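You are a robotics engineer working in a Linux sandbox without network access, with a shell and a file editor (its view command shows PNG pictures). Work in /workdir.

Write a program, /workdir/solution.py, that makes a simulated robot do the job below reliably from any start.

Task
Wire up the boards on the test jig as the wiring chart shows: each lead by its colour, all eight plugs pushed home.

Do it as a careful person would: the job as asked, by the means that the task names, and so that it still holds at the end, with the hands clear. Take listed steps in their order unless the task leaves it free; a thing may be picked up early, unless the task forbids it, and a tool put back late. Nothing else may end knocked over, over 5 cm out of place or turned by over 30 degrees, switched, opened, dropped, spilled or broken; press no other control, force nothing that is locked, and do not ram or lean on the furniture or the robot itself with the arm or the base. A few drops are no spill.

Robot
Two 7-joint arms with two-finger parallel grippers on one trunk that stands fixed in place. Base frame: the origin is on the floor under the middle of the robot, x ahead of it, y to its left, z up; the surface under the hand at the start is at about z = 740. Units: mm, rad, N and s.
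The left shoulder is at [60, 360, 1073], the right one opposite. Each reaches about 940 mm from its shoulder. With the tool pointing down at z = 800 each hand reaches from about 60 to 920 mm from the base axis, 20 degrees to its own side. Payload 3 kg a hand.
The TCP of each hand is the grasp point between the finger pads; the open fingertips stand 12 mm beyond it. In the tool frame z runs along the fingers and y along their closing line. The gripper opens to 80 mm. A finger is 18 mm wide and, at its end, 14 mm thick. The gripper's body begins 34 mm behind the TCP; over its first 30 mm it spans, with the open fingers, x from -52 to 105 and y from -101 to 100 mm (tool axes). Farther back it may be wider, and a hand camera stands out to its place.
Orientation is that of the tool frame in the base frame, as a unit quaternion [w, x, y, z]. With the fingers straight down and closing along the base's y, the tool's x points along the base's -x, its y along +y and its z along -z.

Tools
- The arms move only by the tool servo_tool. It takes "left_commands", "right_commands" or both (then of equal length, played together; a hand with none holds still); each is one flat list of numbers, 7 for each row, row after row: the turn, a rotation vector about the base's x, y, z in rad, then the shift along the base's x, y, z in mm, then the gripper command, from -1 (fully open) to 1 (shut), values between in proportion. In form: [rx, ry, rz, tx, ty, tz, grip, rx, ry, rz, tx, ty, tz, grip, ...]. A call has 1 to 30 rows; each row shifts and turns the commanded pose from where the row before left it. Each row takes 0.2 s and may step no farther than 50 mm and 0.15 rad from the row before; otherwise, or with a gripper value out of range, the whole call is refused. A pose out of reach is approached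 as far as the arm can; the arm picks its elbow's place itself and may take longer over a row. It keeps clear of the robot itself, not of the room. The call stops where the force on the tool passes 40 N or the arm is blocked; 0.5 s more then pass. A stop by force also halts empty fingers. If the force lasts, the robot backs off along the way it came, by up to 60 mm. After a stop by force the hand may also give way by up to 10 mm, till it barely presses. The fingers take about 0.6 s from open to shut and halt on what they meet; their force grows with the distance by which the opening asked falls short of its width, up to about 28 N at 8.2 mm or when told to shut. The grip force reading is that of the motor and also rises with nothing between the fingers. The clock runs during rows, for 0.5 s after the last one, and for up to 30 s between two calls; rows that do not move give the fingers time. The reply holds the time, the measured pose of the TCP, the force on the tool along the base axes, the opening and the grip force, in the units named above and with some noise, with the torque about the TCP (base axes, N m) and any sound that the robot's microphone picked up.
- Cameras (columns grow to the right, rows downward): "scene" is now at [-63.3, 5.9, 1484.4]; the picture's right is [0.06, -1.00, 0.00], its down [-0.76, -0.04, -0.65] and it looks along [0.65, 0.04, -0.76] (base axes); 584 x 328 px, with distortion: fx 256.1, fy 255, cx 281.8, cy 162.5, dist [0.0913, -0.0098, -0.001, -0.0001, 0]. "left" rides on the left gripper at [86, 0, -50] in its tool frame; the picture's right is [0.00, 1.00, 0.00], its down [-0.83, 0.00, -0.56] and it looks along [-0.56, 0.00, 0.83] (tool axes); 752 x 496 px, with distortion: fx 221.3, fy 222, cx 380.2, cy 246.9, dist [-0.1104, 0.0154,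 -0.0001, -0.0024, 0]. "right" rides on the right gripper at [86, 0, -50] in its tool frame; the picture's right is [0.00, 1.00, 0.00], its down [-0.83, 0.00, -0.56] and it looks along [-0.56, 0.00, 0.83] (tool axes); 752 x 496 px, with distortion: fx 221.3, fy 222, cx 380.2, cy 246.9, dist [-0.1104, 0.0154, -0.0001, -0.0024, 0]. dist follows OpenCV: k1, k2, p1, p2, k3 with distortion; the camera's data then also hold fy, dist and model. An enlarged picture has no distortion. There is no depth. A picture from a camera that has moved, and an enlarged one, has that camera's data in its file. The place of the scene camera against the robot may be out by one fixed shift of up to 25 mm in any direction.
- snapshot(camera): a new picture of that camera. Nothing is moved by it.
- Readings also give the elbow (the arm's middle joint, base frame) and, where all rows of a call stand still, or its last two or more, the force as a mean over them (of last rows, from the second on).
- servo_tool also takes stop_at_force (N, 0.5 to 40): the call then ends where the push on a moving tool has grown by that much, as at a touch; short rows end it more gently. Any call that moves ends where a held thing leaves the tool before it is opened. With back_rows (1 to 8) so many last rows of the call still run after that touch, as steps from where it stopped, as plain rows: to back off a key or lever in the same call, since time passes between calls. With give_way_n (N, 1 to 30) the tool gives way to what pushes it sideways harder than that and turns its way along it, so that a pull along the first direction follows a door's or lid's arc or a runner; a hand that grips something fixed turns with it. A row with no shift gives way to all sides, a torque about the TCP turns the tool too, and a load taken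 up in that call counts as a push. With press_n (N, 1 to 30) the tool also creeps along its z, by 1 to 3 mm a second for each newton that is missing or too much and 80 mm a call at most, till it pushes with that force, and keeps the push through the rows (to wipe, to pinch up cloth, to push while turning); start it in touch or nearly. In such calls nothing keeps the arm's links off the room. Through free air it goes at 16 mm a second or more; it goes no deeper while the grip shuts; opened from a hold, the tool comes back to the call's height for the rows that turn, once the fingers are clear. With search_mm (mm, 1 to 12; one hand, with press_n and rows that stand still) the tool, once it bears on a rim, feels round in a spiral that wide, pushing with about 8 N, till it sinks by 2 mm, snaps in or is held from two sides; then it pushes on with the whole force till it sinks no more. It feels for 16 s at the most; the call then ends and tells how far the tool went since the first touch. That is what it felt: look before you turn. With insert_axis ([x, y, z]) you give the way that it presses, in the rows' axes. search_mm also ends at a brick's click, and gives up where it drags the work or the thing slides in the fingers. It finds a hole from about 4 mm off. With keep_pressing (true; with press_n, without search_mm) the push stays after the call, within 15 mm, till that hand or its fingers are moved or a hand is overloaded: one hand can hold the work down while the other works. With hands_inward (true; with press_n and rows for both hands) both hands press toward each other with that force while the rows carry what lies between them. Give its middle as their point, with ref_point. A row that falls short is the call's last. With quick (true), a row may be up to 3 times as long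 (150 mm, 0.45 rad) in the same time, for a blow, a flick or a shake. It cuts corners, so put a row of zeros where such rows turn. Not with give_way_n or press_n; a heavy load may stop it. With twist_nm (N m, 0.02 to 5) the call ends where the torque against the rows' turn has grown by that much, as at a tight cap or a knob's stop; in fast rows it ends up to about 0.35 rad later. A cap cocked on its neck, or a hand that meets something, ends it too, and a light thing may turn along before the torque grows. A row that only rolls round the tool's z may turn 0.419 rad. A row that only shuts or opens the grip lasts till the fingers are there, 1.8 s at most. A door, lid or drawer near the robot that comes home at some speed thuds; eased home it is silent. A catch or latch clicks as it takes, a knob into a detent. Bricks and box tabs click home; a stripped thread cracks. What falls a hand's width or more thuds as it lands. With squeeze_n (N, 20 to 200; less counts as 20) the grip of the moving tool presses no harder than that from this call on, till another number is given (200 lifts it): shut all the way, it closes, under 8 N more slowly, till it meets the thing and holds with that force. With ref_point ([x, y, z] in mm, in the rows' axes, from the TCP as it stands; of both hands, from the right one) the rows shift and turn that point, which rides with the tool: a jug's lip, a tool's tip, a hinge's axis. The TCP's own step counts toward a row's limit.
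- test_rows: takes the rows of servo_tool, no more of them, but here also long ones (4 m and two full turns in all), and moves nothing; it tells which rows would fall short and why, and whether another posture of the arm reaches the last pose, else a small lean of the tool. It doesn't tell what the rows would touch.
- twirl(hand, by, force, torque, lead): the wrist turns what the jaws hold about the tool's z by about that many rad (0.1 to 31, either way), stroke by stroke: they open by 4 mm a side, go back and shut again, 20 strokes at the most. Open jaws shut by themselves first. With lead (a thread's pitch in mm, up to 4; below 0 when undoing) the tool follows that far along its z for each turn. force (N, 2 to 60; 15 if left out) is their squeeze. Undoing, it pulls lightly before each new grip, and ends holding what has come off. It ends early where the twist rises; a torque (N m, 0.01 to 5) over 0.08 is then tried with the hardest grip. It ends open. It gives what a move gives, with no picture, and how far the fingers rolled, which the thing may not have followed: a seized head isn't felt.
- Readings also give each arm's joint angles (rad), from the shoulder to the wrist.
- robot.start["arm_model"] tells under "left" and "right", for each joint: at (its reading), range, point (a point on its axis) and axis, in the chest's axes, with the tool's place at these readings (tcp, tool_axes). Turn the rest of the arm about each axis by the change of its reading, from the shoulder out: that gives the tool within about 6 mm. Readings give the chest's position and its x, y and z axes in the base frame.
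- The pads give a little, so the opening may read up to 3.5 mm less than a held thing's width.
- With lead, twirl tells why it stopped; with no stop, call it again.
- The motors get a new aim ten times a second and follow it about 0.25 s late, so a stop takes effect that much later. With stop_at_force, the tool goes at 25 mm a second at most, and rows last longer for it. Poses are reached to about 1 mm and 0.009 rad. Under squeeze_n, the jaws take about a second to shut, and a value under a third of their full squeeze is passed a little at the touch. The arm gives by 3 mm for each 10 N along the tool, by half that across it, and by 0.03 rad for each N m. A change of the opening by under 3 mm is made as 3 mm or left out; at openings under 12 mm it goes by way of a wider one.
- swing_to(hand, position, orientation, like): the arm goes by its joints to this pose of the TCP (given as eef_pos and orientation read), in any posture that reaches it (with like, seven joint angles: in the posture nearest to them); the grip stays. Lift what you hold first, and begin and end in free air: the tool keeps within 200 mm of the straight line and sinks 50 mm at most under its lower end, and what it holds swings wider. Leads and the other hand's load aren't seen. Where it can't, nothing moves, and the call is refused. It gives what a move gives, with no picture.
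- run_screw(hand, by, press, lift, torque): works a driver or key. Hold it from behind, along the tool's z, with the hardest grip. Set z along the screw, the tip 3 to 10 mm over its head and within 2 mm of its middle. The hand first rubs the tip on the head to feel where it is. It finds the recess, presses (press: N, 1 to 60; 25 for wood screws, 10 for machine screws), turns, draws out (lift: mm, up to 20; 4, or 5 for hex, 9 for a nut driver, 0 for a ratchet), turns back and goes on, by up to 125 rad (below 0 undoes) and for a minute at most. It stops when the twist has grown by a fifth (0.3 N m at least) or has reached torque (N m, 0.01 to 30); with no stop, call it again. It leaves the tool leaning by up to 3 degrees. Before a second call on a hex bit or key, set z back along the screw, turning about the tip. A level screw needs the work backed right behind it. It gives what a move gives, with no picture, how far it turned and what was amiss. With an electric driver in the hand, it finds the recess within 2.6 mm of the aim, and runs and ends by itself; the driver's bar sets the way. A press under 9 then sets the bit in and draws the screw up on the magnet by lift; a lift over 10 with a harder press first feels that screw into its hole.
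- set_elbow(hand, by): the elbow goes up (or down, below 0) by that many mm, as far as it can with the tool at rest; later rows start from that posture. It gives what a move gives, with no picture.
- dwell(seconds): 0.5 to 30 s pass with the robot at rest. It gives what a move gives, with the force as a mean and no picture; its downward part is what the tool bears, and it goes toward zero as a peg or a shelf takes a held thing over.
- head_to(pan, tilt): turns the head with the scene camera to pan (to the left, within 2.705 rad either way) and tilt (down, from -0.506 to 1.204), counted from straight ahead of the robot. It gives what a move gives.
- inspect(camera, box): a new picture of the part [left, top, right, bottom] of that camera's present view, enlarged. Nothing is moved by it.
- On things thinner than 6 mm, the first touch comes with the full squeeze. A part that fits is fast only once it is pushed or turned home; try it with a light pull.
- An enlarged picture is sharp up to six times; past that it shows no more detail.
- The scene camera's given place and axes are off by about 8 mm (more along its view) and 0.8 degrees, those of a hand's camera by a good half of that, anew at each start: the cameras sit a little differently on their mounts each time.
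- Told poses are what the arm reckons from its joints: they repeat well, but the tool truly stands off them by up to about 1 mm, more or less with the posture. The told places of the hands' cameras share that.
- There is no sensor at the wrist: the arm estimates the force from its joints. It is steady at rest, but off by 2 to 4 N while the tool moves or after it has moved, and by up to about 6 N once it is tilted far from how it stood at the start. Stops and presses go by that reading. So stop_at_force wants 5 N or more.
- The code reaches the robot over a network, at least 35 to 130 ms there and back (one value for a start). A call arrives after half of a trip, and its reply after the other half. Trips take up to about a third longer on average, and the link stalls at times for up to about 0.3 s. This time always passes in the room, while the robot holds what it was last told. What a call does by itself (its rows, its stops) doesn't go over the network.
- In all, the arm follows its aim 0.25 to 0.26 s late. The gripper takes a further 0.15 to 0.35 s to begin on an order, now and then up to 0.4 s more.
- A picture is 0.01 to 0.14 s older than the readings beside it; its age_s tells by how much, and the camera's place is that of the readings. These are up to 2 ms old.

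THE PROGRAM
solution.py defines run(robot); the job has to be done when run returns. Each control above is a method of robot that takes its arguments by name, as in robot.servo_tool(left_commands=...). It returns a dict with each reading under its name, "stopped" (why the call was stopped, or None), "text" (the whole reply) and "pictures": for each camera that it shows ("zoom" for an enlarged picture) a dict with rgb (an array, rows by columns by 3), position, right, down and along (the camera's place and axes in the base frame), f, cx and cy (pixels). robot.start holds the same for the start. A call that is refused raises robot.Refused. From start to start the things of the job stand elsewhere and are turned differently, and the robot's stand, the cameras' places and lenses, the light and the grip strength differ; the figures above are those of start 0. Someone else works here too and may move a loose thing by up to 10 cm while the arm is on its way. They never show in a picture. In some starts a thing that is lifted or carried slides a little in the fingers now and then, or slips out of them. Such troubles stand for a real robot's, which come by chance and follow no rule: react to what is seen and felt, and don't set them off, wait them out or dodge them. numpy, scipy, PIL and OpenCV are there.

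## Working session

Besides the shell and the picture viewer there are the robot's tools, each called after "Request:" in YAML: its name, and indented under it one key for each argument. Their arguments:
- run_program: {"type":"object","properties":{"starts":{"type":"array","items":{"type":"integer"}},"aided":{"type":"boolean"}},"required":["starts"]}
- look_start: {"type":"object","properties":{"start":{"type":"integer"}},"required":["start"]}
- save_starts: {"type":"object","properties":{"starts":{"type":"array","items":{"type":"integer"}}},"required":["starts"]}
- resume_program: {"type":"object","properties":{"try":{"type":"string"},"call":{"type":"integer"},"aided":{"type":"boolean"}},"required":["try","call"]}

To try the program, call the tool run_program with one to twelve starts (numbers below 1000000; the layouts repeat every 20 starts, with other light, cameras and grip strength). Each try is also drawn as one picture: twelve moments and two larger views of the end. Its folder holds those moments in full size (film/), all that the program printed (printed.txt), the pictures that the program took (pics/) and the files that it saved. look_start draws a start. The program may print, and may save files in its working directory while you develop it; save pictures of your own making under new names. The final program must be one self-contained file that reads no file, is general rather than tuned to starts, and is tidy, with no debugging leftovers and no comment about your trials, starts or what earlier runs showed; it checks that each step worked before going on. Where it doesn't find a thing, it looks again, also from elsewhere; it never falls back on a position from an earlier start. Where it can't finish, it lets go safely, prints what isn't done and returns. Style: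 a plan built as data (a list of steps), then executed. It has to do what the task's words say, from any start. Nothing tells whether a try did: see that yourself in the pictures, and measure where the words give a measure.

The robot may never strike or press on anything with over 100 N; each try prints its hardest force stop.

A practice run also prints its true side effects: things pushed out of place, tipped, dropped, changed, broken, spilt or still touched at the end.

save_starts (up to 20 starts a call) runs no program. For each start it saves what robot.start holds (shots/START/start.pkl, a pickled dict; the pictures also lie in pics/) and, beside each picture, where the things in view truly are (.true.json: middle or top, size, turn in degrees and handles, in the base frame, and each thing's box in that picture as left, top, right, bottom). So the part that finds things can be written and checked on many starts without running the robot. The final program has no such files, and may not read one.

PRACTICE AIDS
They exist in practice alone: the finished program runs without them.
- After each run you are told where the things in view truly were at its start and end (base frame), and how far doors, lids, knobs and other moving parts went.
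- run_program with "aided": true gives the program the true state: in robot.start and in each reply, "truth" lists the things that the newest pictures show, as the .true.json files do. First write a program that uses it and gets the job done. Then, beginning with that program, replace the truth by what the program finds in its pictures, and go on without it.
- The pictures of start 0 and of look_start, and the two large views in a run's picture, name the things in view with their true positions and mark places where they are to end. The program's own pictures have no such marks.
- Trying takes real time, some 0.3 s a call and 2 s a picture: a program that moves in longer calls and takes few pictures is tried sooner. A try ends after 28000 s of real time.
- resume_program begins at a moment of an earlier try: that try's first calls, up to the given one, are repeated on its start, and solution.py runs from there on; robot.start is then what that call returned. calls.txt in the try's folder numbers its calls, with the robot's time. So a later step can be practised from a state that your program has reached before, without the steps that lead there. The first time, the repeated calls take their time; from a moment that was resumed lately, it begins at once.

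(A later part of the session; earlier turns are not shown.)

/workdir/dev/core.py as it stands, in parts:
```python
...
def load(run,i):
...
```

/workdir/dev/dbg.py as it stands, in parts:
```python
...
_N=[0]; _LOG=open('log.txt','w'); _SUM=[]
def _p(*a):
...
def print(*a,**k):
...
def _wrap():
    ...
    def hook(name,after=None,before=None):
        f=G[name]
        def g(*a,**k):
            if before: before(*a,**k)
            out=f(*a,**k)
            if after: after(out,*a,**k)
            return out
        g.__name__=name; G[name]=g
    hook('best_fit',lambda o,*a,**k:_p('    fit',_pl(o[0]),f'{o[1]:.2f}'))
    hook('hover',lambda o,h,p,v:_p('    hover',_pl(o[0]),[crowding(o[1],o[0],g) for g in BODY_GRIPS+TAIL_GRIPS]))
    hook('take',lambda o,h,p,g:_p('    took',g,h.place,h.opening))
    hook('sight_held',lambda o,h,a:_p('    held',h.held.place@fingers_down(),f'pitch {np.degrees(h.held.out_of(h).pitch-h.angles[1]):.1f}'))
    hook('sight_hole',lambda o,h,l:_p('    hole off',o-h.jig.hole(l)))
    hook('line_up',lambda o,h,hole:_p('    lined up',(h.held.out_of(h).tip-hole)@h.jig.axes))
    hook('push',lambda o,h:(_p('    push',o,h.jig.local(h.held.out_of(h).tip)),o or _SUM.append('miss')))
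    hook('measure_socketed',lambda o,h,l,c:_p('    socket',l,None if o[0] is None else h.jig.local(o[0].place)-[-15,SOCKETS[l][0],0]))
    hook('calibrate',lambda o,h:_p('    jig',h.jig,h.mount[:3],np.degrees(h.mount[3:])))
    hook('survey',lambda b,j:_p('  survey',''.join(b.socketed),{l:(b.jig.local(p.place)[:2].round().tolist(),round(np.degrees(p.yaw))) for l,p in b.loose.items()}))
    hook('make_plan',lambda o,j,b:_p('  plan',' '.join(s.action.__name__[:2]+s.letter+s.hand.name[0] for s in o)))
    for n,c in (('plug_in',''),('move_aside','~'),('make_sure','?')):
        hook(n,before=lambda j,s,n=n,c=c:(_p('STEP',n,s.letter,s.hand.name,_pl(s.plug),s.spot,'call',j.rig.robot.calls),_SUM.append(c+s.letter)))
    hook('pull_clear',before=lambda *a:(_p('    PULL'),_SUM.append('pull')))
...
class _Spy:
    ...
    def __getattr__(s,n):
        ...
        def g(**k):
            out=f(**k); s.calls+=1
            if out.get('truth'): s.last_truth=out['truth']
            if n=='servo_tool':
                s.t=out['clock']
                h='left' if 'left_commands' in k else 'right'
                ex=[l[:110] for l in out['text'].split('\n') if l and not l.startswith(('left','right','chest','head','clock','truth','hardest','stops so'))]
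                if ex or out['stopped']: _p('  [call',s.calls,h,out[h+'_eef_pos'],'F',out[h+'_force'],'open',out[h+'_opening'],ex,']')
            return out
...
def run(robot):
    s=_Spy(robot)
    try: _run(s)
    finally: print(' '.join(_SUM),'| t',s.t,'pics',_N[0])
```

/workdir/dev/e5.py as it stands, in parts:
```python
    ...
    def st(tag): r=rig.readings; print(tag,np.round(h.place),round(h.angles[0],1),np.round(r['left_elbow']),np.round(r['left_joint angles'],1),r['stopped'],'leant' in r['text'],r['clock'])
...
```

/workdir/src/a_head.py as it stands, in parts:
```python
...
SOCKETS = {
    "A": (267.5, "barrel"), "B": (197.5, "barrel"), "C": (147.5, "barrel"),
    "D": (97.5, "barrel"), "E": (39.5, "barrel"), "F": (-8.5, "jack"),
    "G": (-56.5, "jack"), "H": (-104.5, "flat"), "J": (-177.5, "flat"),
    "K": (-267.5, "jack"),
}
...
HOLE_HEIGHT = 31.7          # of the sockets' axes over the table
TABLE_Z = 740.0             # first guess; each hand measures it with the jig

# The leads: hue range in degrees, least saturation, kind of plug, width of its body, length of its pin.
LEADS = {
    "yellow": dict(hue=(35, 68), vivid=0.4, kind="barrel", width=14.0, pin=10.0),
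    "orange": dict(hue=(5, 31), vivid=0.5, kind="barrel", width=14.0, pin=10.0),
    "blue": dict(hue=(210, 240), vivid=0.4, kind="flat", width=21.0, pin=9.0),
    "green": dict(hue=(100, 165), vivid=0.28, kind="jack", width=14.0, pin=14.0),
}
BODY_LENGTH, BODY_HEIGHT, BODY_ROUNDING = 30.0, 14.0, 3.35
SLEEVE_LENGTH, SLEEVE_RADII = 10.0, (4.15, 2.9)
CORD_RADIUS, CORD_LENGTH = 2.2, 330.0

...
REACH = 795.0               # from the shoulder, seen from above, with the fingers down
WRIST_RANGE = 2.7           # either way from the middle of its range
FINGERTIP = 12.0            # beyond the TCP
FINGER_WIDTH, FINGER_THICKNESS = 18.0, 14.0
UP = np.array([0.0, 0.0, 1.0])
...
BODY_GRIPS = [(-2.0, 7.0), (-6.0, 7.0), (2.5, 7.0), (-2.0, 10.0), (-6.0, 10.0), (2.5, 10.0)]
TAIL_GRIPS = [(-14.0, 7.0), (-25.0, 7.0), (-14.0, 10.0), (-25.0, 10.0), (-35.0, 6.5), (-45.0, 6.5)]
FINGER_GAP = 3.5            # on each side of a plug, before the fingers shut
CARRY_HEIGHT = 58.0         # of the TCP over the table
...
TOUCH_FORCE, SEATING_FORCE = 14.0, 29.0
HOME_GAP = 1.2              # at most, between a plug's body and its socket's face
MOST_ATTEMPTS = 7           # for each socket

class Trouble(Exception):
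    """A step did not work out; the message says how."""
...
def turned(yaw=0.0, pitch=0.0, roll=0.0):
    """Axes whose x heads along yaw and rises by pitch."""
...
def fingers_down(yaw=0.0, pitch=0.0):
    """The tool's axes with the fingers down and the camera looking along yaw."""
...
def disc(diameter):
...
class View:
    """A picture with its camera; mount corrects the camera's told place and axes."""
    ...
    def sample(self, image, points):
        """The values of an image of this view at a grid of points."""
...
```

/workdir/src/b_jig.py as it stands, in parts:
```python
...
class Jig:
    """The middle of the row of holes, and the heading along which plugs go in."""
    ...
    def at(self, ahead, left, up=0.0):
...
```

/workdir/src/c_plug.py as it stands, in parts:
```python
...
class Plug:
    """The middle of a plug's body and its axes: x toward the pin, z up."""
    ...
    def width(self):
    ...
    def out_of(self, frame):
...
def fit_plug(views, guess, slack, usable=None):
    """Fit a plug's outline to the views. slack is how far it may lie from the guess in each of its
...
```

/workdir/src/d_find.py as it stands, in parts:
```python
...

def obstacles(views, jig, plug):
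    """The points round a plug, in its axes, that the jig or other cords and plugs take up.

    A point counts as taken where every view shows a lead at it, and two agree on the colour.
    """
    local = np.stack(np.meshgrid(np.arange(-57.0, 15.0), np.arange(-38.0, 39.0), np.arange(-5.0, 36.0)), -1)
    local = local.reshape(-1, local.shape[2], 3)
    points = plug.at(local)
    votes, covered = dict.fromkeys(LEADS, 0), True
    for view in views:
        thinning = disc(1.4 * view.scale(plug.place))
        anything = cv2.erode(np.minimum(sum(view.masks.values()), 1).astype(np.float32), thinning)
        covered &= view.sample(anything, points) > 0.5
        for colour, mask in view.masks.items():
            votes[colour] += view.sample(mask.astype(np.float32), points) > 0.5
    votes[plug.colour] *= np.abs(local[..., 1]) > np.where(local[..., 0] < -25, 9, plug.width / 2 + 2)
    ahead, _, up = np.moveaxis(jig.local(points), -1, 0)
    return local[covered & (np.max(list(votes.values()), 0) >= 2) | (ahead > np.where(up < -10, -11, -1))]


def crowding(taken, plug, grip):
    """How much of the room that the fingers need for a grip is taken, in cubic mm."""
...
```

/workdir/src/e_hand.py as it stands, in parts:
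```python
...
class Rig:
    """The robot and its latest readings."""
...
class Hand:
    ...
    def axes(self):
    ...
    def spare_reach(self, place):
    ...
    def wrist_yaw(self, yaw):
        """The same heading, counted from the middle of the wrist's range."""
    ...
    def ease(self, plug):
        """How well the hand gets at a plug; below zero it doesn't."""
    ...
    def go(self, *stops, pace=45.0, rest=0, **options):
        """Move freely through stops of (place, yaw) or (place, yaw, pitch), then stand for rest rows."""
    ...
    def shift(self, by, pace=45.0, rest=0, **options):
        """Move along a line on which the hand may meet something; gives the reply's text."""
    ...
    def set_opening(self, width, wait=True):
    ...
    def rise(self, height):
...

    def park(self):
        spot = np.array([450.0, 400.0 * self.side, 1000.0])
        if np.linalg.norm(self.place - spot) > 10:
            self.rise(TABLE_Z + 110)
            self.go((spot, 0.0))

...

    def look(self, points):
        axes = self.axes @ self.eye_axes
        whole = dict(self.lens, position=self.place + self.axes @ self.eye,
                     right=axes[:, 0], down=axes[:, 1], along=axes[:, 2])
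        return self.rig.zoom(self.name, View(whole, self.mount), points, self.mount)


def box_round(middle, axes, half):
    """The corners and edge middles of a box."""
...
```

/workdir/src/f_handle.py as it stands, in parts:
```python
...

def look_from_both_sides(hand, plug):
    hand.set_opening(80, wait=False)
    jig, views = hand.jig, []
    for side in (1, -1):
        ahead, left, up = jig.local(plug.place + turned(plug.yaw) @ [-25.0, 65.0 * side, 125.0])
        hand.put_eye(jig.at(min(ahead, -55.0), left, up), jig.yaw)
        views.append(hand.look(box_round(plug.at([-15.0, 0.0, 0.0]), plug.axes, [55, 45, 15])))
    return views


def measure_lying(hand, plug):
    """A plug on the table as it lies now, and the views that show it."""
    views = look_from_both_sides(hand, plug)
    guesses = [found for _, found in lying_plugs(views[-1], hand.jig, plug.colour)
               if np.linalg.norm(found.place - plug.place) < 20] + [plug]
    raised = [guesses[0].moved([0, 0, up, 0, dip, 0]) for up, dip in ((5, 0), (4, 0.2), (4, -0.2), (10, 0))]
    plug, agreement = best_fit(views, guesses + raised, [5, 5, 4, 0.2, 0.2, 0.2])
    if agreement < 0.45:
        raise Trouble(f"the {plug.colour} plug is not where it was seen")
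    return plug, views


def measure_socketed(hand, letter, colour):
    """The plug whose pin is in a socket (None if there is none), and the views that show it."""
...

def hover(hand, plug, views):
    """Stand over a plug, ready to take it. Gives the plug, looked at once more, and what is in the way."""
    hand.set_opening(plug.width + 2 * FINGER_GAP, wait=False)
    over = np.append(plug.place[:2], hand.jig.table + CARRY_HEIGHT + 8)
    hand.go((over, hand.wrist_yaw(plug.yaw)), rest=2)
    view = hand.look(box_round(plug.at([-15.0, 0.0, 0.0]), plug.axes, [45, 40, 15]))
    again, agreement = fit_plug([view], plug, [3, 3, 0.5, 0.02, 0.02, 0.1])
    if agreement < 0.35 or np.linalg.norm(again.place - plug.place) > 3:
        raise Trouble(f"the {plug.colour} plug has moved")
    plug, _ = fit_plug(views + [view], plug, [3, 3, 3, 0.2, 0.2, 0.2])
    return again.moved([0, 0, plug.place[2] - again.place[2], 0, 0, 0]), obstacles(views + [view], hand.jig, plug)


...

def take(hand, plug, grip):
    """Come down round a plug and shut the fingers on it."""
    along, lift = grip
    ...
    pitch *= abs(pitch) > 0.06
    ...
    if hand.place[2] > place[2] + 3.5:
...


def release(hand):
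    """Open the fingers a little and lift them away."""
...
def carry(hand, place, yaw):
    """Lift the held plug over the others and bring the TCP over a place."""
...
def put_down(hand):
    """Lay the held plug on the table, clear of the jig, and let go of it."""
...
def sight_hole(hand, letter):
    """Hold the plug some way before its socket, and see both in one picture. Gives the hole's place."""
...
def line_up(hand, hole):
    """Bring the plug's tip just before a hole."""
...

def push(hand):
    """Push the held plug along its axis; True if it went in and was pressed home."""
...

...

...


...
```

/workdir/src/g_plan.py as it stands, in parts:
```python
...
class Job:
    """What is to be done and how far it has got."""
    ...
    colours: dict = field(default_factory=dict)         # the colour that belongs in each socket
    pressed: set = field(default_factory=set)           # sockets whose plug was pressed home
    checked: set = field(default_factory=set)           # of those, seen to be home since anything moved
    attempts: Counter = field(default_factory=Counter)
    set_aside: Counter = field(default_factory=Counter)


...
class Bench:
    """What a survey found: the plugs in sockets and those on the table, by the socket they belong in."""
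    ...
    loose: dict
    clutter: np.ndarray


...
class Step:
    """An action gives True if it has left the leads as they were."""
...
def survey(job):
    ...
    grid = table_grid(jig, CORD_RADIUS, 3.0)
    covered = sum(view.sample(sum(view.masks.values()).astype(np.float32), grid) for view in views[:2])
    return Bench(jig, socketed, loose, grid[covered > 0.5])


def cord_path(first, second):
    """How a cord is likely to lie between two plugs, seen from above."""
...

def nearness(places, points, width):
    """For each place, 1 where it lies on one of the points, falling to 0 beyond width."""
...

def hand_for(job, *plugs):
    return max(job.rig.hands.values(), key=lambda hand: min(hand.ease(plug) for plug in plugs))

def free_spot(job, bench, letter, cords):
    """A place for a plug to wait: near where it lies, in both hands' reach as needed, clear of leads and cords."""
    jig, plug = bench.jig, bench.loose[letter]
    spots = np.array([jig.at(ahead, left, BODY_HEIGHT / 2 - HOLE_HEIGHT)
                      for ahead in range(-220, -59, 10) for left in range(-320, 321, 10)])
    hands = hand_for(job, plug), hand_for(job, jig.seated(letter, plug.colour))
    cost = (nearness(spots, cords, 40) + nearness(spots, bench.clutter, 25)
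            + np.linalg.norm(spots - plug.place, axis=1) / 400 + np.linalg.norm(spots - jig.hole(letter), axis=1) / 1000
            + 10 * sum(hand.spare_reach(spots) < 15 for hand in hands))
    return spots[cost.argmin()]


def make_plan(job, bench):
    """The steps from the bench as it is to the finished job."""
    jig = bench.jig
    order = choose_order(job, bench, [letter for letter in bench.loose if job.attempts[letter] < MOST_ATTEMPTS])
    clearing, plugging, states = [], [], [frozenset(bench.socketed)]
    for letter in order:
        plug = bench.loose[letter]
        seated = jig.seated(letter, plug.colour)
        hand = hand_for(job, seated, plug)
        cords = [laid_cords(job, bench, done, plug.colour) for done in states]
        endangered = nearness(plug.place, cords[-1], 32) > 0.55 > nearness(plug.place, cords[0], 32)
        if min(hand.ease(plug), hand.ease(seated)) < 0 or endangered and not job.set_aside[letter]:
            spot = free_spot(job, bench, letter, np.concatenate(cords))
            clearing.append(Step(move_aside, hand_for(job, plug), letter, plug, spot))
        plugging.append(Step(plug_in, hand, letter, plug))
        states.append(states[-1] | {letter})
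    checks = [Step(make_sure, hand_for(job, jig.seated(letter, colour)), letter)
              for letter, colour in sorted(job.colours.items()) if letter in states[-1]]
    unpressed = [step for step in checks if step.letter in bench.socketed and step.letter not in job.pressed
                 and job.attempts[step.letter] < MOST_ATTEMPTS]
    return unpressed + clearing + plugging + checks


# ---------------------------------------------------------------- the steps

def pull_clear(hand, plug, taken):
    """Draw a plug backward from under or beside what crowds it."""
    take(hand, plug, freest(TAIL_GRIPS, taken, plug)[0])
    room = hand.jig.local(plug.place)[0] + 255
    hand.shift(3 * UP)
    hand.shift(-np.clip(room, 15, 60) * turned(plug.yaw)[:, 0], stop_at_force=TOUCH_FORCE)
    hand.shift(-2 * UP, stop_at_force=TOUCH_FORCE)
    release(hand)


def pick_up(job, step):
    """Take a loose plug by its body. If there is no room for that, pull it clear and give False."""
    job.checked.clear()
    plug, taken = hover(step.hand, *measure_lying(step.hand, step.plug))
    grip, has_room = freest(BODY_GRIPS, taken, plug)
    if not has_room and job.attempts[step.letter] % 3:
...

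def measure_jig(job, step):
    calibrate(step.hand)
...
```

View /workdir/dev/sheet.png

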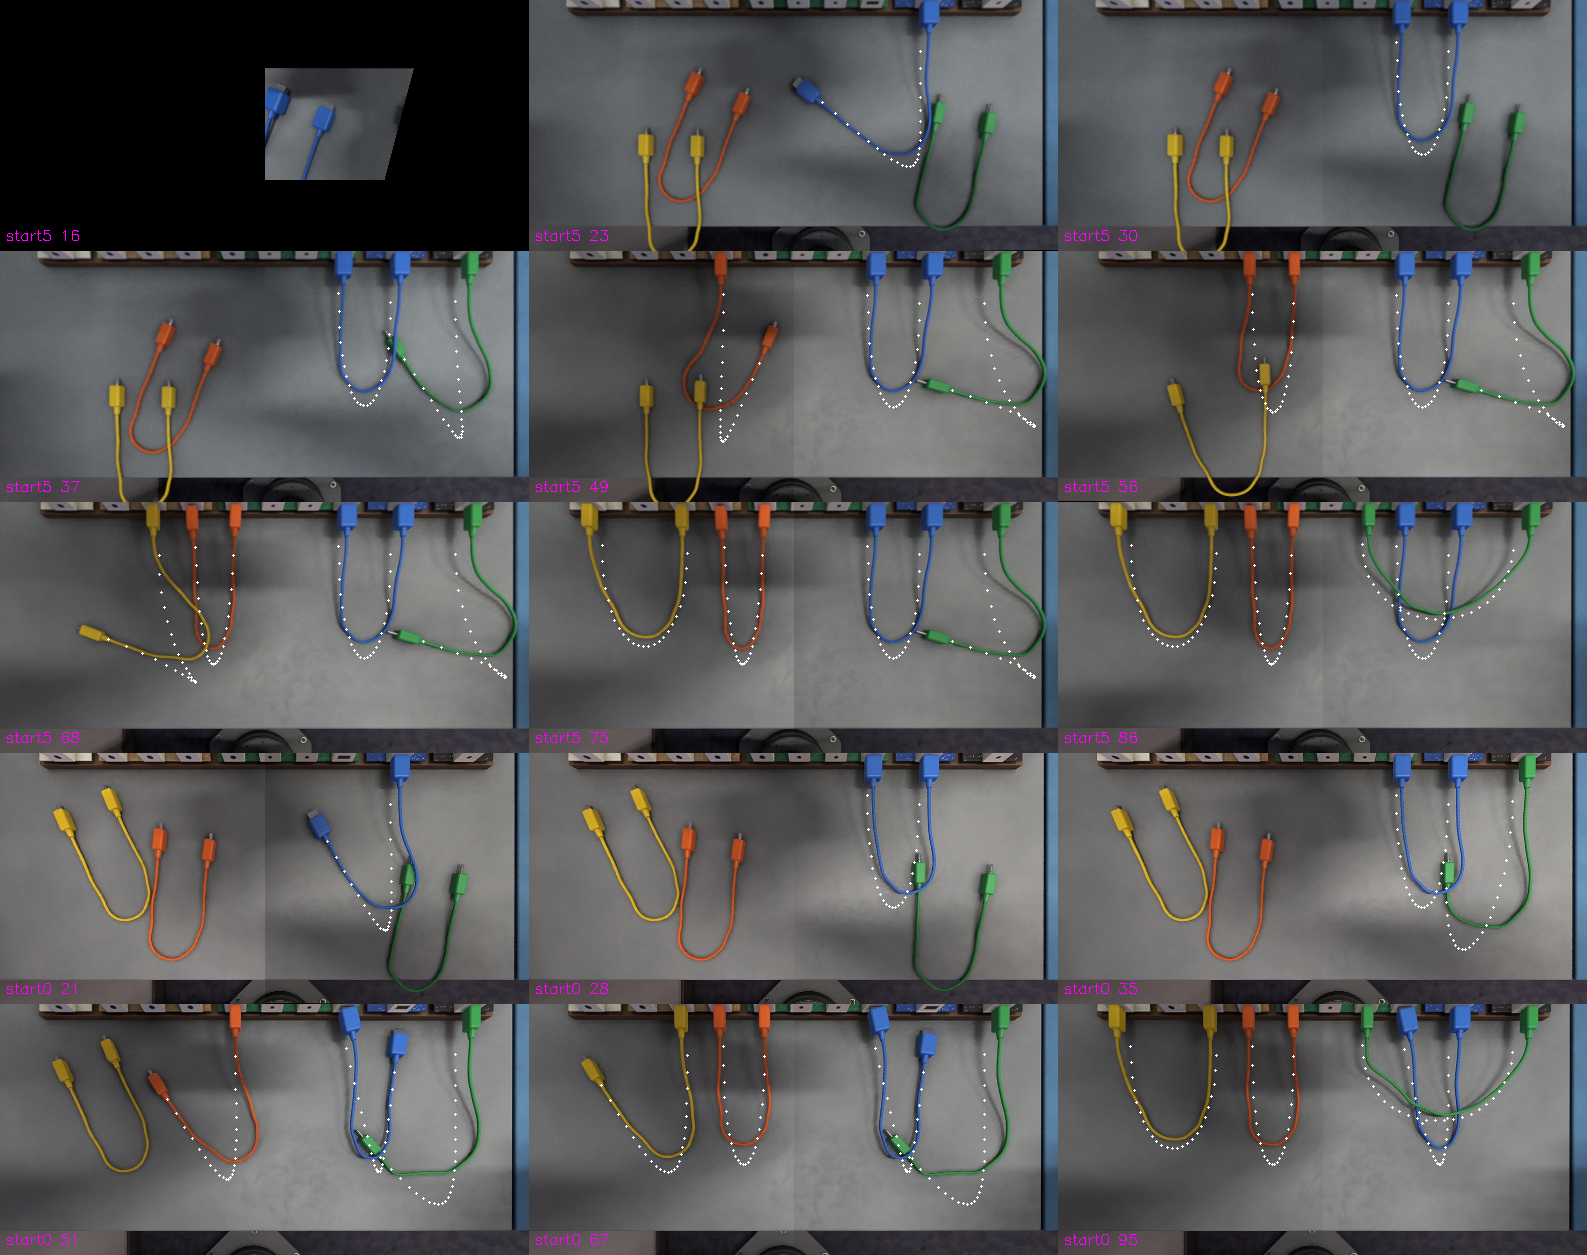

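```bash
cd /workdir; python3 - <<'E'
import re
def sub(f,a,b,n=1):
    s=open(f).read(); assert a in s,(f,a[:60]); open(f,'w').write(s.replace(a,b))
def between(f,a,b,new):
    s=open(f).read(); i=s.index(a); j=s.index(b,i) if b else len(s); open(f,'w').write(s[:i]+new+s[j:])
A='src/a_head.py'
sub(A,'2.2, 330.0','2.2, 310.0')
sub(A,'FINGER_GAP = 3.5 ','FINGER_GAP = 3.0 ')
sub(A,'''HOME_GAP = 1.2              # at most, between a plug's body and its socket's face
''','''HOME_SLACK = 1.6            # at most, between a plug's tail and where it is when the plug is home
''')
sub(A,'''TABLE_Z = 740.0             # first guess; each hand measures it with the jig
''','''TABLE_Z = 740.0             # first guess; each hand measures it with the jig
ROOM_AHEAD, ROOM_ASIDE = 115.0, 480.0       # how far from the row's middle a low hand may stand
''')
sub(A,'''FINGERTIP = 12.0 ''','''HAND_CORNERS = np.array([[x, y, 0.0] for x in (-105, 52) for y in (-101, 101)])
FINGERTIP = 12.0 ''')

D='src/d_find.py'
between(D,'def obstacles(',None,'''class Surroundings:
    """The points round a plug, in its axes, that cords take up, and those that other plugs or the jig do.

    A point counts as taken where every view shows a lead at it, and two agree on the colour.
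    """

    def __init__(self, views, jig, plug):
        local = np.stack(np.meshgrid(np.arange(-57.0, 15.0), np.arange(-38.0, 39.0), np.arange(-5.0, 36.0)), -1)
        local = local.reshape(-1, local.shape[2], 3)
        points = plug.at(local)
        votes, bulk, covered = dict.fromkeys(LEADS, 0), dict.fromkeys(LEADS, 0), True
        for view in views:
            scale = view.scale(plug.place)
            masks = {colour: mask.astype(np.float32) for colour, mask in view.masks.items()}
            covered &= view.sample(cv2.erode(sum(masks.values()), disc(1.4 * scale)), points) > 0.5
            for colour, mask in masks.items():
                votes[colour] += view.sample(mask, points) > 0.5
                bulk[colour] += view.sample(cv2.morphologyEx(mask, cv2.MORPH_OPEN, disc(11.5 * scale)), points) > 0.5
        beyond_itself = np.abs(local[..., 1]) > np.where(local[..., 0] < -25, 9, plug.width / 2 + 2)
        votes[plug.colour] *= beyond_itself
        bulk[plug.colour] *= beyond_itself
        ahead, _, up = np.moveaxis(jig.local(points), -1, 0)
        self.half_width = plug.width / 2
        self.cords = local[covered & (np.max(list(votes.values()), 0) >= 2)]
        self.solids = local[covered & (np.max(list(bulk.values()), 0) >= 2) | (ahead > np.where(up < -10, -11, -1))]

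    def in_the_way(self, points, grip, beside):
        """How many of the points lie over the fingertips of a grip, up to some way beside the plug."""
        along, lift = grip
        return int(np.sum((np.abs(points[:, 0] - along) < FINGER_WIDTH / 2 + 0.5) & (points[:, 2] > lift - FINGERTIP + 1)
                          & (np.abs(points[:, 1]) < self.half_width + beside)))

    def hindrance(self, grip):
        """Below 1 a grip can be made. Fingertips may press a cord aside or down, if they stop above it."""
        span = FINGER_GAP + FINGER_THICKNESS + 1
        hard = self.in_the_way(self.solids, grip, span) + self.in_the_way(self.cords, grip, FINGER_GAP - 1)
        pressed = self.in_the_way(self.cords, grip, span)
        soft = min(pressed / 4000, 0.5) if grip[1] > FINGERTIP - 3 else min(pressed / 12, 1.0)
        return max(hard - 5, 0) / 20 + soft

    def freest(self, grips):
        return min(grips, key=lambda grip: self.hindrance(grip) + 0.02 * grips.index(grip))

    @property
    def cord_behind(self):
        """Whether the plug's shoulders would hook a cord if it were drawn backward."""
        return np.sum((self.cords[:, 0] < -BODY_LENGTH / 2) & (np.abs(self.cords[:, 1]) < self.half_width + 1)) > 20


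''')

E_='src/e_hand.py'
between(E_,'    def park(self):','    def look(self, points):','''    def tuck_elbow(self):
        """High in free air, swing the elbow a little inward, away from whatever stands beside the bench."""
        joints = np.array(self.rig.readings[self.name + "_joint angles"], float)
        swivel = joints[2] + 0.25 * self.side
        if abs(swivel) > 0.2 and self.place[2] > TABLE_Z + 180:
            joints[[0, 2]] += swivel, -swivel
            self.rig.readings = self.rig.robot.swing_to(
                hand=self.name, position=self.place.tolist(),
                orientation=list(self.rig.readings[self.name + "_orientation"]), like=joints.tolist())

    def park(self):
        spot = np.array([480.0, 360.0 * self.side, 1050.0])
        if np.linalg.norm(self.place - spot) > 10:
            self.rise(TABLE_Z + 110)
            self.go((spot, 0.0))
            self.tuck_elbow()

    def put_eye(self, eye, yaw=0.0, pitch=0.0):
        """Bring the camera to a place, or as near as the arm and the room allow, and let it come to rest."""
        place = eye - fingers_down(yaw, pitch) @ self.eye
        if self.jig is not None:
            ahead, left, _ = self.jig.local(place + HAND_CORNERS @ turned(yaw).T).T
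            place -= self.jig.axes @ [max(ahead.max() - ROOM_AHEAD, 0.0),
                                      max(left.max() - ROOM_ASIDE, 0.0) + min(left.min() + ROOM_ASIDE, 0.0), 0.0]
        place[:2] += (place[:2] - self.shoulder) * min(self.spare_reach(place), 0.0) / REACH
        self.go((place, yaw, pitch), rest=2)
        self.tuck_elbow()

''')

F='src/f_handle.py'
between(F,'def look_from_both_sides','def measure_lying','''def look_from_both_sides(hand, plug):
    hand.set_opening(80, wait=False)
    views = []
    for side in (1, -1):
        hand.put_eye(plug.place + turned(plug.yaw) @ [-40.0, 65.0 * side, 125.0], hand.wrist_yaw(plug.yaw))
        views.append(hand.look(box_round(plug.at([-15.0, 0.0, 0.0]), plug.axes, [55, 45, 15])))
    return views


''')
between(F,'def hover(','def take(','''def is_home(jig, plug, letter):
    """A plug that has snapped in sits flush and straight; a loose one stands out or sags."""
    tail = [-BODY_LENGTH / 2 - SLEEVE_LENGTH, 0.0, 0.0]
    return np.linalg.norm(plug.at(tail) - jig.seated(letter, plug.colour).at(tail)) < HOME_SLACK


def hover(hand, plug, views):
    """Stand over a plug, ready to take it. Gives the plug, looked at once more, and its surroundings."""
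    hand.set_opening(plug.width + 2 * FINGER_GAP, wait=False)
    over = np.append(plug.place[:2], hand.jig.table + CARRY_HEIGHT + 8)
    hand.go((over, hand.wrist_yaw(plug.yaw)), rest=2)
    view = hand.look(box_round(plug.at([-15.0, 0.0, 0.0]), plug.axes, [45, 40, 15]))
    again, agreement = fit_plug([view], plug, [3, 3, 0.5, 0.02, 0.02, 0.1])
    if agreement < 0.35 or np.linalg.norm(again.place - plug.place) > 3:
        raise Trouble(f"the {plug.colour} plug has moved")
    plug, _ = fit_plug(views + [view], plug, [3, 3, 3, 0.2, 0.2, 0.2])
    return plug, Surroundings(views + [view], hand.jig, plug)


''')
between(F,'def push(',None,'''def standing_out(hand):
    """How far the held plug's body is from the sockets' faces."""
    return hand.held.pin - hand.jig.local(hand.held.out_of(hand).tip)[0]


def push(hand):
    """Feel the held plug into the hole before it and press it home; True if it was heard to snap."""
    forward = hand.jig.axes[:, 0]
    heard = hand.shift((standing_out(hand) + 4) * forward, pace=3.0, stop_at_force=TOUCH_FORCE)
    if "snap" not in heard and standing_out(hand) < hand.held.pin - 2.2:
        heard = hand.shift((standing_out(hand) + 11) * forward, pace=3.0, stop_at_force=SEATING_FORCE)
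    return "snap" in heard


def withdraw(hand):
    """Draw the held plug straight back till its tip is clear of the jig."""
    hand.shift((standing_out(hand) - hand.held.pin - 15) * hand.jig.axes[:, 0], pace=4.0, stop_at_force=SEATING_FORCE)
    if hand.stopped:
        raise Trouble(f"the {hand.held.colour} plug did not come out")


def insert(hand, letter):
    """Push the held plug home from before its socket, aiming a little differently after each miss."""
    offsets = (0, 0), (0, 0), (0, 1.0), (0, -1.0), (1.0, 0), (-1.0, 0)
    for attempt, (left, up) in enumerate(offsets):
        line_up(hand, sight_hole(hand, letter) + hand.jig.axes @ [0.0, left, up])
        if push(hand) or attempt > 1 and standing_out(hand) < 1:
            return
        withdraw(hand)
    raise Trouble(f"the {hand.held.colour} plug did not go into {letter}")


''')

G='src/g_plan.py'
between(G,'    pressed: set','    attempts:','''    checked: set = field(default_factory=set)           # sockets whose plug was seen home since a lead last moved
''')
between(G,'def cord_path(','def nearness(','''def hanging_loop(job, jig, colour):
    """How a lead's cord will lie, seen from above, once both its plugs are home."""
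    first, second = (jig.seated(letter, colour) for letter in job.colours if job.colours[letter] == colour)
    share = np.linspace(0, 1, 50)[:, None]
    weights = np.hstack([(1 - share) ** 3, 3 * share * (1 - share) ** 2, 3 * share ** 2 * (1 - share), share ** 3])
    for bulge in range(40, 300, 5):
        path = weights @ [plug.at([-25.0 - back, 0.0, 0.0])
                          for plug, back in ((first, 0), (first, bulge), (second, bulge), (second, 0))]
        if np.linalg.norm(np.diff(path, axis=0), axis=1).sum() > CORD_LENGTH:
            break
    return path


''')
between(G,'def nearness(','def hand_for(','''def nearness(places, paths, width):
    """For each place, 1 where it lies on a point of the paths, falling to 0 beyond width."""
    points = np.concatenate([np.empty((0, 3)), *paths])
    gaps = np.linalg.norm(places[..., None, :2] - points[:, :2], axis=-1)
    return np.exp(-(gaps.min(-1, initial=np.inf) / width) ** 2)


def order_leads(job, bench, waiting, loops):
    """The order of the leads in which the fewest plugs come to lie under a cord before their turn."""
    def haste(letter):
        begun = any(plug.colour == job.colours[letter] for plug in bench.socketed.values())
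        handy = hand_for(job, bench.loose[letter]) is job.rig.active
        return 0.6 * begun + 0.01 * handy - 0.15 * job.attempts[letter]

    def cost(order):
        return sum(nearness(bench.loose[letter].place, [loops[c] for c in order[:k]], 40) + k * haste(letter)
                   for k, colour in enumerate(order) for letter in waiting[colour])

    return min(permutations(waiting), key=cost)


def order_ends(job, bench, letters, cords):
    """Which plug of a lead goes first: the more crowded one, unless its cord would drag or cover the other."""
    def cost(order):
        first, second = bench.loose[order[0]], bench.loose[order[-1]]
        behind = np.array([bench.jig.at(-back, SOCKETS[order[0]][0]) for back in range(40, 140, 10)])
        dragging = max(np.linalg.norm(second.place - behind[0]) / CORD_LENGTH - 0.7, 0.0)
        return (nearness(second.place, cords, 70) + 0.5 * nearness(second.place, [behind], 40) + 2 * dragging
                - nearness(first.place, cords, 70) + 0.2 * job.attempts[order[0]])

    return min(permutations(letters), key=cost)


''')
sub(G,"nearness(spots, cords, 40) + nearness(spots, bench.clutter, 25)","2 * nearness(spots, cords, 50) + nearness(spots, [bench.clutter], 25)")
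between(G,'def make_plan(','def measure_jig(','''def make_plan(job, bench):
    """The steps from the bench as it is to the finished job."""
    jig, waiting, plan = bench.jig, {}, []
    for letter, plug in bench.loose.items():
        if job.attempts[letter] < MOST_ATTEMPTS:
            waiting.setdefault(plug.colour, []).append(letter)
    loops = {colour: hanging_loop(job, jig, colour) for colour in LEADS}
    laid = [loops[colour] for colour in LEADS if colour not in waiting]
    order = order_leads(job, bench, waiting, loops)
    for k, colour in enumerate(order):
        cords = laid + [loops[earlier] for earlier in order[:k]]
        for letter in (letter for later in order[k + 1:] for letter in waiting[later]):
            plug = bench.loose[letter]
            if nearness(plug.place, [loops[colour]], 40) > 0.5 and not job.set_aside[letter] and job.colours[letter] not in \\
                    [other.colour for other in bench.socketed.values()]:
                spot = free_spot(job, bench, letter, laid + [loops[c] for c in order[:order.index(plug.colour)]])
                plan.append(Step(move_aside, hand_for(job, plug), letter, plug, spot))
        for letter in order_ends(job, bench, waiting[colour], cords):
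            plug, seated = bench.loose[letter], jig.seated(letter, colour)
            hand = hand_for(job, seated, plug)
            if min(hand.ease(plug), hand.ease(seated)) < 0:
                plan.append(Step(move_aside, hand_for(job, plug), letter, plug, free_spot(job, bench, letter, cords)))
            plan.append(Step(plug_in, hand, letter, plug))
    letters = sorted([*bench.socketed, *sum(waiting.values(), [])], reverse=job.rig.active.side < 0)
    return plan + [Step(make_sure, hand_for(job, jig.seated(letter, job.colours[letter])), letter) for letter in letters]


# ---------------------------------------------------------------- the steps

def pull_clear(hand, plug, grip):
    """Draw a plug backward from under or beside what crowds it."""
    take(hand, plug, grip)
    room = hand.jig.local(plug.place)[0] + 255
    hand.shift(7 * UP)
    hand.shift(-np.clip(room, 15, 55) * turned(plug.yaw)[:, 0], pace=2.5, stop_at_force=6.0)
    hand.shift(-6 * UP, stop_at_force=TOUCH_FORCE)
    release(hand)


def pick_up(job, step):
    """Take a loose plug by its body. If there is no room for that, pull it clear and give False."""
    job.attempts[step.letter] += 1
    job.checked.clear()
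    plug, around = hover(step.hand, *measure_lying(step.hand, step.plug))
    grip = around.freest(BODY_GRIPS)
    if around.hindrance(grip) >= 1 and (job.attempts[step.letter] + around.cord_behind) % 2:
        pull_clear(step.hand, plug, around.freest(TAIL_GRIPS))
        return False
    take(step.hand, plug, grip)
    return True


def move_aside(job, step):
    job.set_aside[step.letter] += 1
    if pick_up(job, step):
        carry(step.hand, step.spot, step.hand.jig.yaw)
        put_down(step.hand)
    return False


def plug_in(job, step):
    hand = step.hand
    if pick_up(job, step):
        carry(hand, hand.jig.at(-55.0, SOCKETS[step.letter][0]), hand.jig.yaw)
        insert(hand, step.letter)
        release(hand)
    return False


def make_sure(job, step):
    """See that a plug is home; if it isn't, take it out and put it in afresh."""
    hand, letter = step.hand, step.letter
    plug, views = measure_socketed(hand, letter, job.colours[letter])
    if plug is not None and is_home(hand.jig, plug, letter):
        job.checked.add(letter)
        return True
    if job.attempts[letter] >= MOST_ATTEMPTS:
        return True
    job.attempts[letter] += 1
    job.checked.clear()
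    if plug is None:
        raise Trouble(f"no plug was made out in {letter}")
    take(hand, hover(hand, plug, views)[0], BODY_GRIPS[0])
    withdraw(hand)
    insert(hand, letter)
    release(hand)
    return False


''')
DB='dev/dbg.py'
sub(DB,"[crowding(o[1],o[0],g) for g in BODY_GRIPS+TAIL_GRIPS]","np.array([o[1].hindrance(g) for g in BODY_GRIPS+TAIL_GRIPS]),o[1].cord_behind")
sub(DB,"h.jig.local(o[0].place)-[-15,SOCKETS[l][0],0]))","(h.jig.local(o[0].at([-25,0,0]))-[-40,SOCKETS[l][0],0],is_home(h.jig,o[0],l))))")
sub(DB,"hook('line_up',lambda o,h,hole:_p('    lined up',(h.held.out_of(h).tip-hole)@h.jig.axes))","hook('line_up',lambda o,h,hole:(setattr(h,'hole',hole),_p('    lined up',(h.held.out_of(h).tip-hole)@h.jig.axes)))")
sub(DB,"_p('    push',o,h.jig.local(h.held.out_of(h).tip))","_p('    push',o,h.held.colour,(h.held.out_of(h).tip-h.hole)@h.jig.axes)")
sub(DB,"            if n=='servo_tool':","            if n!='inspect' and 'left_elbow' in out: s.elbow=max(getattr(s,'elbow',0),out['left_elbow'][1])\n            if n=='swing_to': _p('  [swing',k['hand'],out[k['hand']+'_joint angles'],out[k['hand']+'_elbow'],out['stopped'],']')\n            if 'leant' in out['text']: _SUM.append('LEANT')\n            if 'pop' in out['text']: _SUM.append('POP')\n            if n=='servo_tool':")
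sub(DB,"'pics',_N[0])","'pics',_N[0],'elbow',s.elbow)")
E
cat > dev/t8.py <<'E'
exec(open('/workdir/dev/core.py').read())
import time
def L(run,i):
    p=pickle.load(open(f'/workdir/runs/{run}/p{i:03d}.pkl','rb')); p['rgb']=cv2.imdecode(p['png'],1); return p
for run,i,c in (('008_start0',39,'green'),('008_start0',80,'green'),('008_start5',41,'green'),('008_start5',60,'yellow'),('008_start5',65,'yellow'),('008_start5',20,'blue')):
    ps=[L(run,j) for j in (i-2,i-1,i)]; vs=[View(p,p['mount']) for p in ps]; jig=Jig(*ps[0]['jig'])
    tcp=np.array(ps[2]['state'][ps[2]['cam']+'_eef_pos'])
    t=min([t for t in ps[2]['truth'] if t['name']==c+' plug'],key=lambda t:np.hypot(*(tcp-t['centre'])[:2]))
    plug,a=fit_plug(vs,Plug(c,np.array(t['centre']),turned(np.radians(t['yaw']+90))),[3,3,3,.2,.2,.2])
    t0=time.time(); s=Surroundings(vs,jig,plug)
    print(run,i,f'{a:.2f} {time.time()-t0:.1f}s',np.array([s.hindrance(g) for g in BODY_GRIPS+TAIL_GRIPS]),s.cord_behind,len(s.solids))
E
python3 dev/t8.py
cat > dev/t9.py <<'E'
exec(open('/workdir/dev/core.py').read())
import json
W={'A':'yellow','C':'yellow','D':'orange','E':'orange','H':'blue','J':'blue','G':'green','K':'green'}
class R: pass
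for s in range(20):
    r=R(); r.start=pickle.load(open(f'/workdir/shots/{s}/start.pkl','rb'))
    job=Job(Rig(r),W); T={}
    for f in glob.glob(f'/workdir/shots/{s}/**/*.true.json',recursive=True):
        j=json.load(open(f)); j=j if isinstance(j,list) else j.get('things',j)
        for t in j: T[(t['name'],tuple(t['centre']))]=t
    cloth=[t for t in T.values() if t['name']=='cloth'][0]['centre']
    jig=Jig(np.array([cloth[0]+101,cloth[1]+582,771.7]),0.0); loose={}
    for c in LEADS:
        pl=sorted([Plug(c,np.array(t['centre']),turned(np.radians(t['yaw']+90))) for t in T.values() if t['name']==c+' plug'],key=lambda p:-p.place[1])
        loose.update(zip([l for l in SOCKETS if W.get(l)==c],pl))
    b=Bench(jig,{},loose,np.array([p.place for p in loose.values()]))
    print(s,jig.middle[:2],len(loose),' '.join((('~' if st.action is move_aside else '')+st.letter+st.hand.name[0]+('' if st.spot is None else str(np.round(st.spot-st.plug.place)[:2].astype(int)))) for st in make_plan(job,b) if st.action is not make_sure))
E
python3 dev/t9.py
```

```text
008_start0 39 0.78 0.8s [ 1.3   3.3   1.    0.05  0.46  0.05 13.95 19.2   8.28 15.5   5.3   0.17] True 0
008_start0 80 0.79 0.8s [ 1.25  3.6   1.    0.07  0.55  0.07 26.85 24.   22.18 21.41  0.    0.  ] True 0
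008_start5 41 0.83 0.8s [14.25 10.45 16.8  13.37  9.58 15.91  4.1   0.17  3.19  0.    0.    0.  ] False 0
008_start5 60 0.88 0.7s [1.   1.   1.   0.01 0.01 0.01 3.05 3.05 0.56 0.56 0.   0.  ] True 0
008_start5 65 0.90 0.8s [1.   1.   1.   0.   0.   0.   0.33 0.   0.   0.   0.   0.  ] False 0
008_start5 20 0.00 2.0s [0. 0. 0. 0. 0. 0. 0. 0. 0. 0. 0. 0.] False 0
0 [700.   6.] 8 El Dl Cl Al Jr Hr Gr KrTraceback (most recent call last):
  File "/workdir/dev/t9.py", line 11, in <module>
    cloth=[t for t in T.values() if t['name']=='cloth'][0]['centre']
          ~~~~~~~~~~~~~~~~~~~~~~~~~~~~~~~~~~~~~~~~~~~~~^^^
IndexError: list index out of range
```

```bash
cd /workdir; sed -i 's/nearness(plug.place, \[loops\[colour\]\], 40) > 0.5/nearness(plug.place, [loops[colour]], 40) > 0.35/' src/g_plan.py
python3 - <<'E'
s=open('/workdir/dev/t9.py').read()
s=s.replace("""    cloth=[t for t in T.values() if t['name']=='cloth'][0]['centre']
    jig=Jig(np.array([cloth[0]+101,cloth[1]+582,771.7]),0.0); loose={}""","""    cloth=[t for t in T.values() if t['name']=='cloth']; ch=[t for t in T.values() if t['name']=='wiring chart'][0]['centre']
    jig=Jig(np.array([round((ch[0]-198)/50)*50,cloth[0]['centre'][1]+582 if cloth else 6+50*(ch[1]>31),771.7]),0.0); loose={}""")
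open('/workdir/dev/t9.py','w').write(s)
E
python3 dev/t9.py
```

```text
0 [700.   6.] 8 El Dl Cl Al ~Gr[ 48 -78] Jr Hr Gr KrTraceback (most recent call last):
  File "/workdir/dev/t9.py", line 11, in <module>
    cloth=[t for t in T.values() if t['name']=='cloth']; ch=[t for t in T.values() if t['name']=='wiring chart'][0]['centre']
                                                            ~~~~~~~~~~~~~~~~~~~~~~~~~~~~~~~~~~~~~~~~~~~~~~~~~~~~^^^
IndexError: list index out of range
```

```bash
cd /workdir; ls shots/1 shots/0; ls pics | head; grep -n "true.json" dev/*.py | head -3
```

```text
shots/0:
pics
start.pkl

shots/1:
pics
start.pkl
dev/col.py:8:        p=d['pictures'][c]; T=json.load(open(f'../shots/{s}/pics/000_{c}.true.json'))['things']
dev/mont.py:16:        d=json.load(open(f'shots/{s}/pics/000_{c}.true.json'))
dev/t9.py:8:    for f in glob.glob(f'/workdir/shots/{s}/**/*.true.json',recursive=True):
```

```bash
cd /workdir; python3 - <<'E'
s=open('/workdir/dev/t9.py').read()
s=s.replace("""ch=[t for t in T.values() if t['name']=='wiring chart'][0]['centre']
""","""ch=[t for t in T.values() if t['name']=='wiring chart']
    if not ch: print(s,'no chart',sorted({t['name'] for t in T.values()})); continue
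    ch=ch[0]['centre']
""")
open('/workdir/dev/t9.py','w').write(s)
E
python3 dev/t9.py 2>&1 | cut -c1-200
```

```text
0 [700.   6.] 8 El Dl Cl Al ~Gr[ 48 -78] Jr Hr Gr Kr
1 no chart ['blue lead', 'blue plug', 'green lead', 'green plug', 'orange lead', 'orange plug', 'yellow lead', 'yellow plug']
2 no chart ['blue lead', 'blue plug', 'cloth', 'green lead', 'green plug', 'orange lead', 'orange plug', 'yellow lead', 'yellow plug']
3 no chart ['blue lead', 'blue plug', 'green lead', 'green plug', 'orange lead', 'orange plug', 'yellow lead', 'yellow plug']
4 [600.  56.] 8 Al Cl Dl El ~Gr[-19  97] Jr Hr Gr Kr
5 [650.  56.] 8 ~Gr[ 46 -78] Jr Hr El Dl Cl Al Gr Kr
6 no chart ['blue lead', 'blue plug', 'green lead', 'green plug', 'orange lead', 'orange plug', 'yellow lead', 'yellow plug']
7 [750.   6.] 8 ~Gr[ 34 -84] Jr Hr El Dl Cl Al Gr Kr
8 no chart ['blue lead', 'blue plug', 'cloth', 'green lead', 'green plug', 'orange lead', 'orange plug', 'yellow lead', 'yellow plug']
9 no chart ['blue lead', 'blue plug', 'green lead', 'green plug', 'orange lead', 'orange plug', 'yellow lead', 'yellow plug']
10 [700.   6.] 8 El Dl Cl Al ~Gr[ 51 -96] Jr Hr Gr Kr
11 [700.   6.] 8 ~Gr[  -6 -117] Jr Hr El Dl Cl Al Gr Kr
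12 no chart ['blue lead', 'blue plug', 'green lead', 'green plug', 'orange lead', 'orange plug', 'yellow lead', 'yellow plug']
13 no chart ['blue lead', 'blue plug', 'green lead', 'green plug', 'orange lead', 'orange plug', 'yellow lead', 'yellow plug']
14 no chart ['blue lead', 'blue plug', 'green lead', 'green plug', 'orange lead', 'orange plug', 'yellow lead', 'yellow plug']
15 no chart ['blue lead', 'blue plug', 'green lead', 'green plug', 'orange lead', 'orange plug', 'yellow lead', 'yellow plug']
16 no chart ['blue lead', 'blue plug', 'green lead', 'green plug', 'orange lead', 'orange plug', 'yellow lead', 'yellow plug']
17 [700.   6.] 8 Cl Al ~Gr[-56 -62] Jr Hr Dl El Gr Kr
18 [700.   6.] 8 Dl El Cl Al ~Hr[-140  -17] ~Jr[  4 -57] Gr Kr Jr Hr
19 no chart ['blue lead', 'blue plug', 'green lead', 'green plug', 'orange lead', 'orange plug', 'yellow lead', 'yellow plug']
```

```bash
cd /workdir; cat > dev/ed.py <<'E'
def sub(f,a,b):
    f='/workdir/'+f; s=open(f).read(); assert a in s,(f,a[:60]); open(f,'w').write(s.replace(a,b))
def between(f,a,b,new):
    f='/workdir/'+f; s=open(f).read(); i=s.index(a); j=s.index(b,i) if b else len(s); open(f,'w').write(s[:i]+new+s[j:])
A,B,C,D,E_,F,G,DB='src/a_head.py','src/b_jig.py','src/c_plug.py','src/d_find.py','src/e_hand.py','src/f_handle.py','src/g_plan.py','dev/dbg.py'
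E
python3 - <<'E'
exec(open('dev/ed.py').read())
sub(G,'''    covered = sum(view.sample(sum(view.masks.values()).astype(np.float32), grid) for view in views[:2])
    return Bench(jig, socketed, loose, grid[covered > 0.5])''','''    clutter = {colour: grid[sum(view.sample(view.masks[colour].astype(np.float32), grid) for view in views[:2]) > 0.5]
               for colour in LEADS}
    return Bench(jig, socketed, loose, clutter)''')
sub(G,"    clutter: np.ndarray\n","    clutter: dict           # for each colour, points of the table that its lead covers\n")
between(G,'def free_spot(','def make_plan(','''def free_spot(job, bench, letter, cords):
    """A place for a plug to wait: close by, within reach, clear of other leads, and on its own side of its mate."""
    jig, plug = bench.jig, bench.loose[letter]
    spots = np.array([jig.at(ahead, left, BODY_HEIGHT / 2 - HOLE_HEIGHT)
                      for ahead in range(-220, -59, 10) for left in range(-310, 311, 10)])
    others = [points for colour, points in bench.clutter.items() if colour != plug.colour]
    hands = hand_for(job, plug), hand_for(job, jig.seated(letter, plug.colour))
    cost = (1.5 * nearness(spots, cords, 45) + nearness(spots, others, 25) + np.linalg.norm(spots - plug.place, axis=1) / 400
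            + 10 * sum(hand.spare_reach(spots) < 15 for hand in hands))
    for name, mate in bench.loose.items():
        if mate.colour == plug.colour and name != letter:
            apart = (spots - mate.place) @ jig.axes[:, 1] * np.sign(SOCKETS[letter][0] - SOCKETS[name][0])
            cost += np.clip((50 - apart) / 30, 0, 1.5)
    return spots[cost.argmin()]


''')
E
sed -i 's/np.array(\[p.place for p in loose.values()\]))/{c:np.array([p.at([-k,0,0]) for p in loose.values() if p.colour==c for k in range(0,130,5)]) for c in LEADS})/' dev/t9.py; python3 dev/t9.py 2>&1 | grep -v 'no chart' | cut -c1-200; cd dev; ./mk.sh dev/dbg.py
```

```text
0 [700.   6.] 8 El Dl Cl Al ~Gr[-72 -18] Jr Hr Gr Kr
4 [600.  56.] 8 Al Cl Dl El ~Gr[-19  87] Jr Hr Gr Kr
5 [650.  56.] 8 ~Gr[-84 -18] Jr Hr El Dl Cl Al Gr Kr
7 [750.   6.] 8 ~Gr[-66 -14] Jr Hr El Dl Cl Al Gr Kr
10 [700.   6.] 8 El Dl Cl Al ~Gr[-49 124] Jr Hr Gr Kr
11 [700.   6.] 8 ~Gr[-166  -17] Jr Hr El Dl Cl Al Gr Kr
17 [700.   6.] 8 Cl Al ~Gr[-66 -22] Jr Hr Dl El Gr Kr
18 [700.   6.] 8 Dl El Cl Al ~Hr[-130  -17] ~Jr[  4 -47] Gr Kr Jr Hr
built
```

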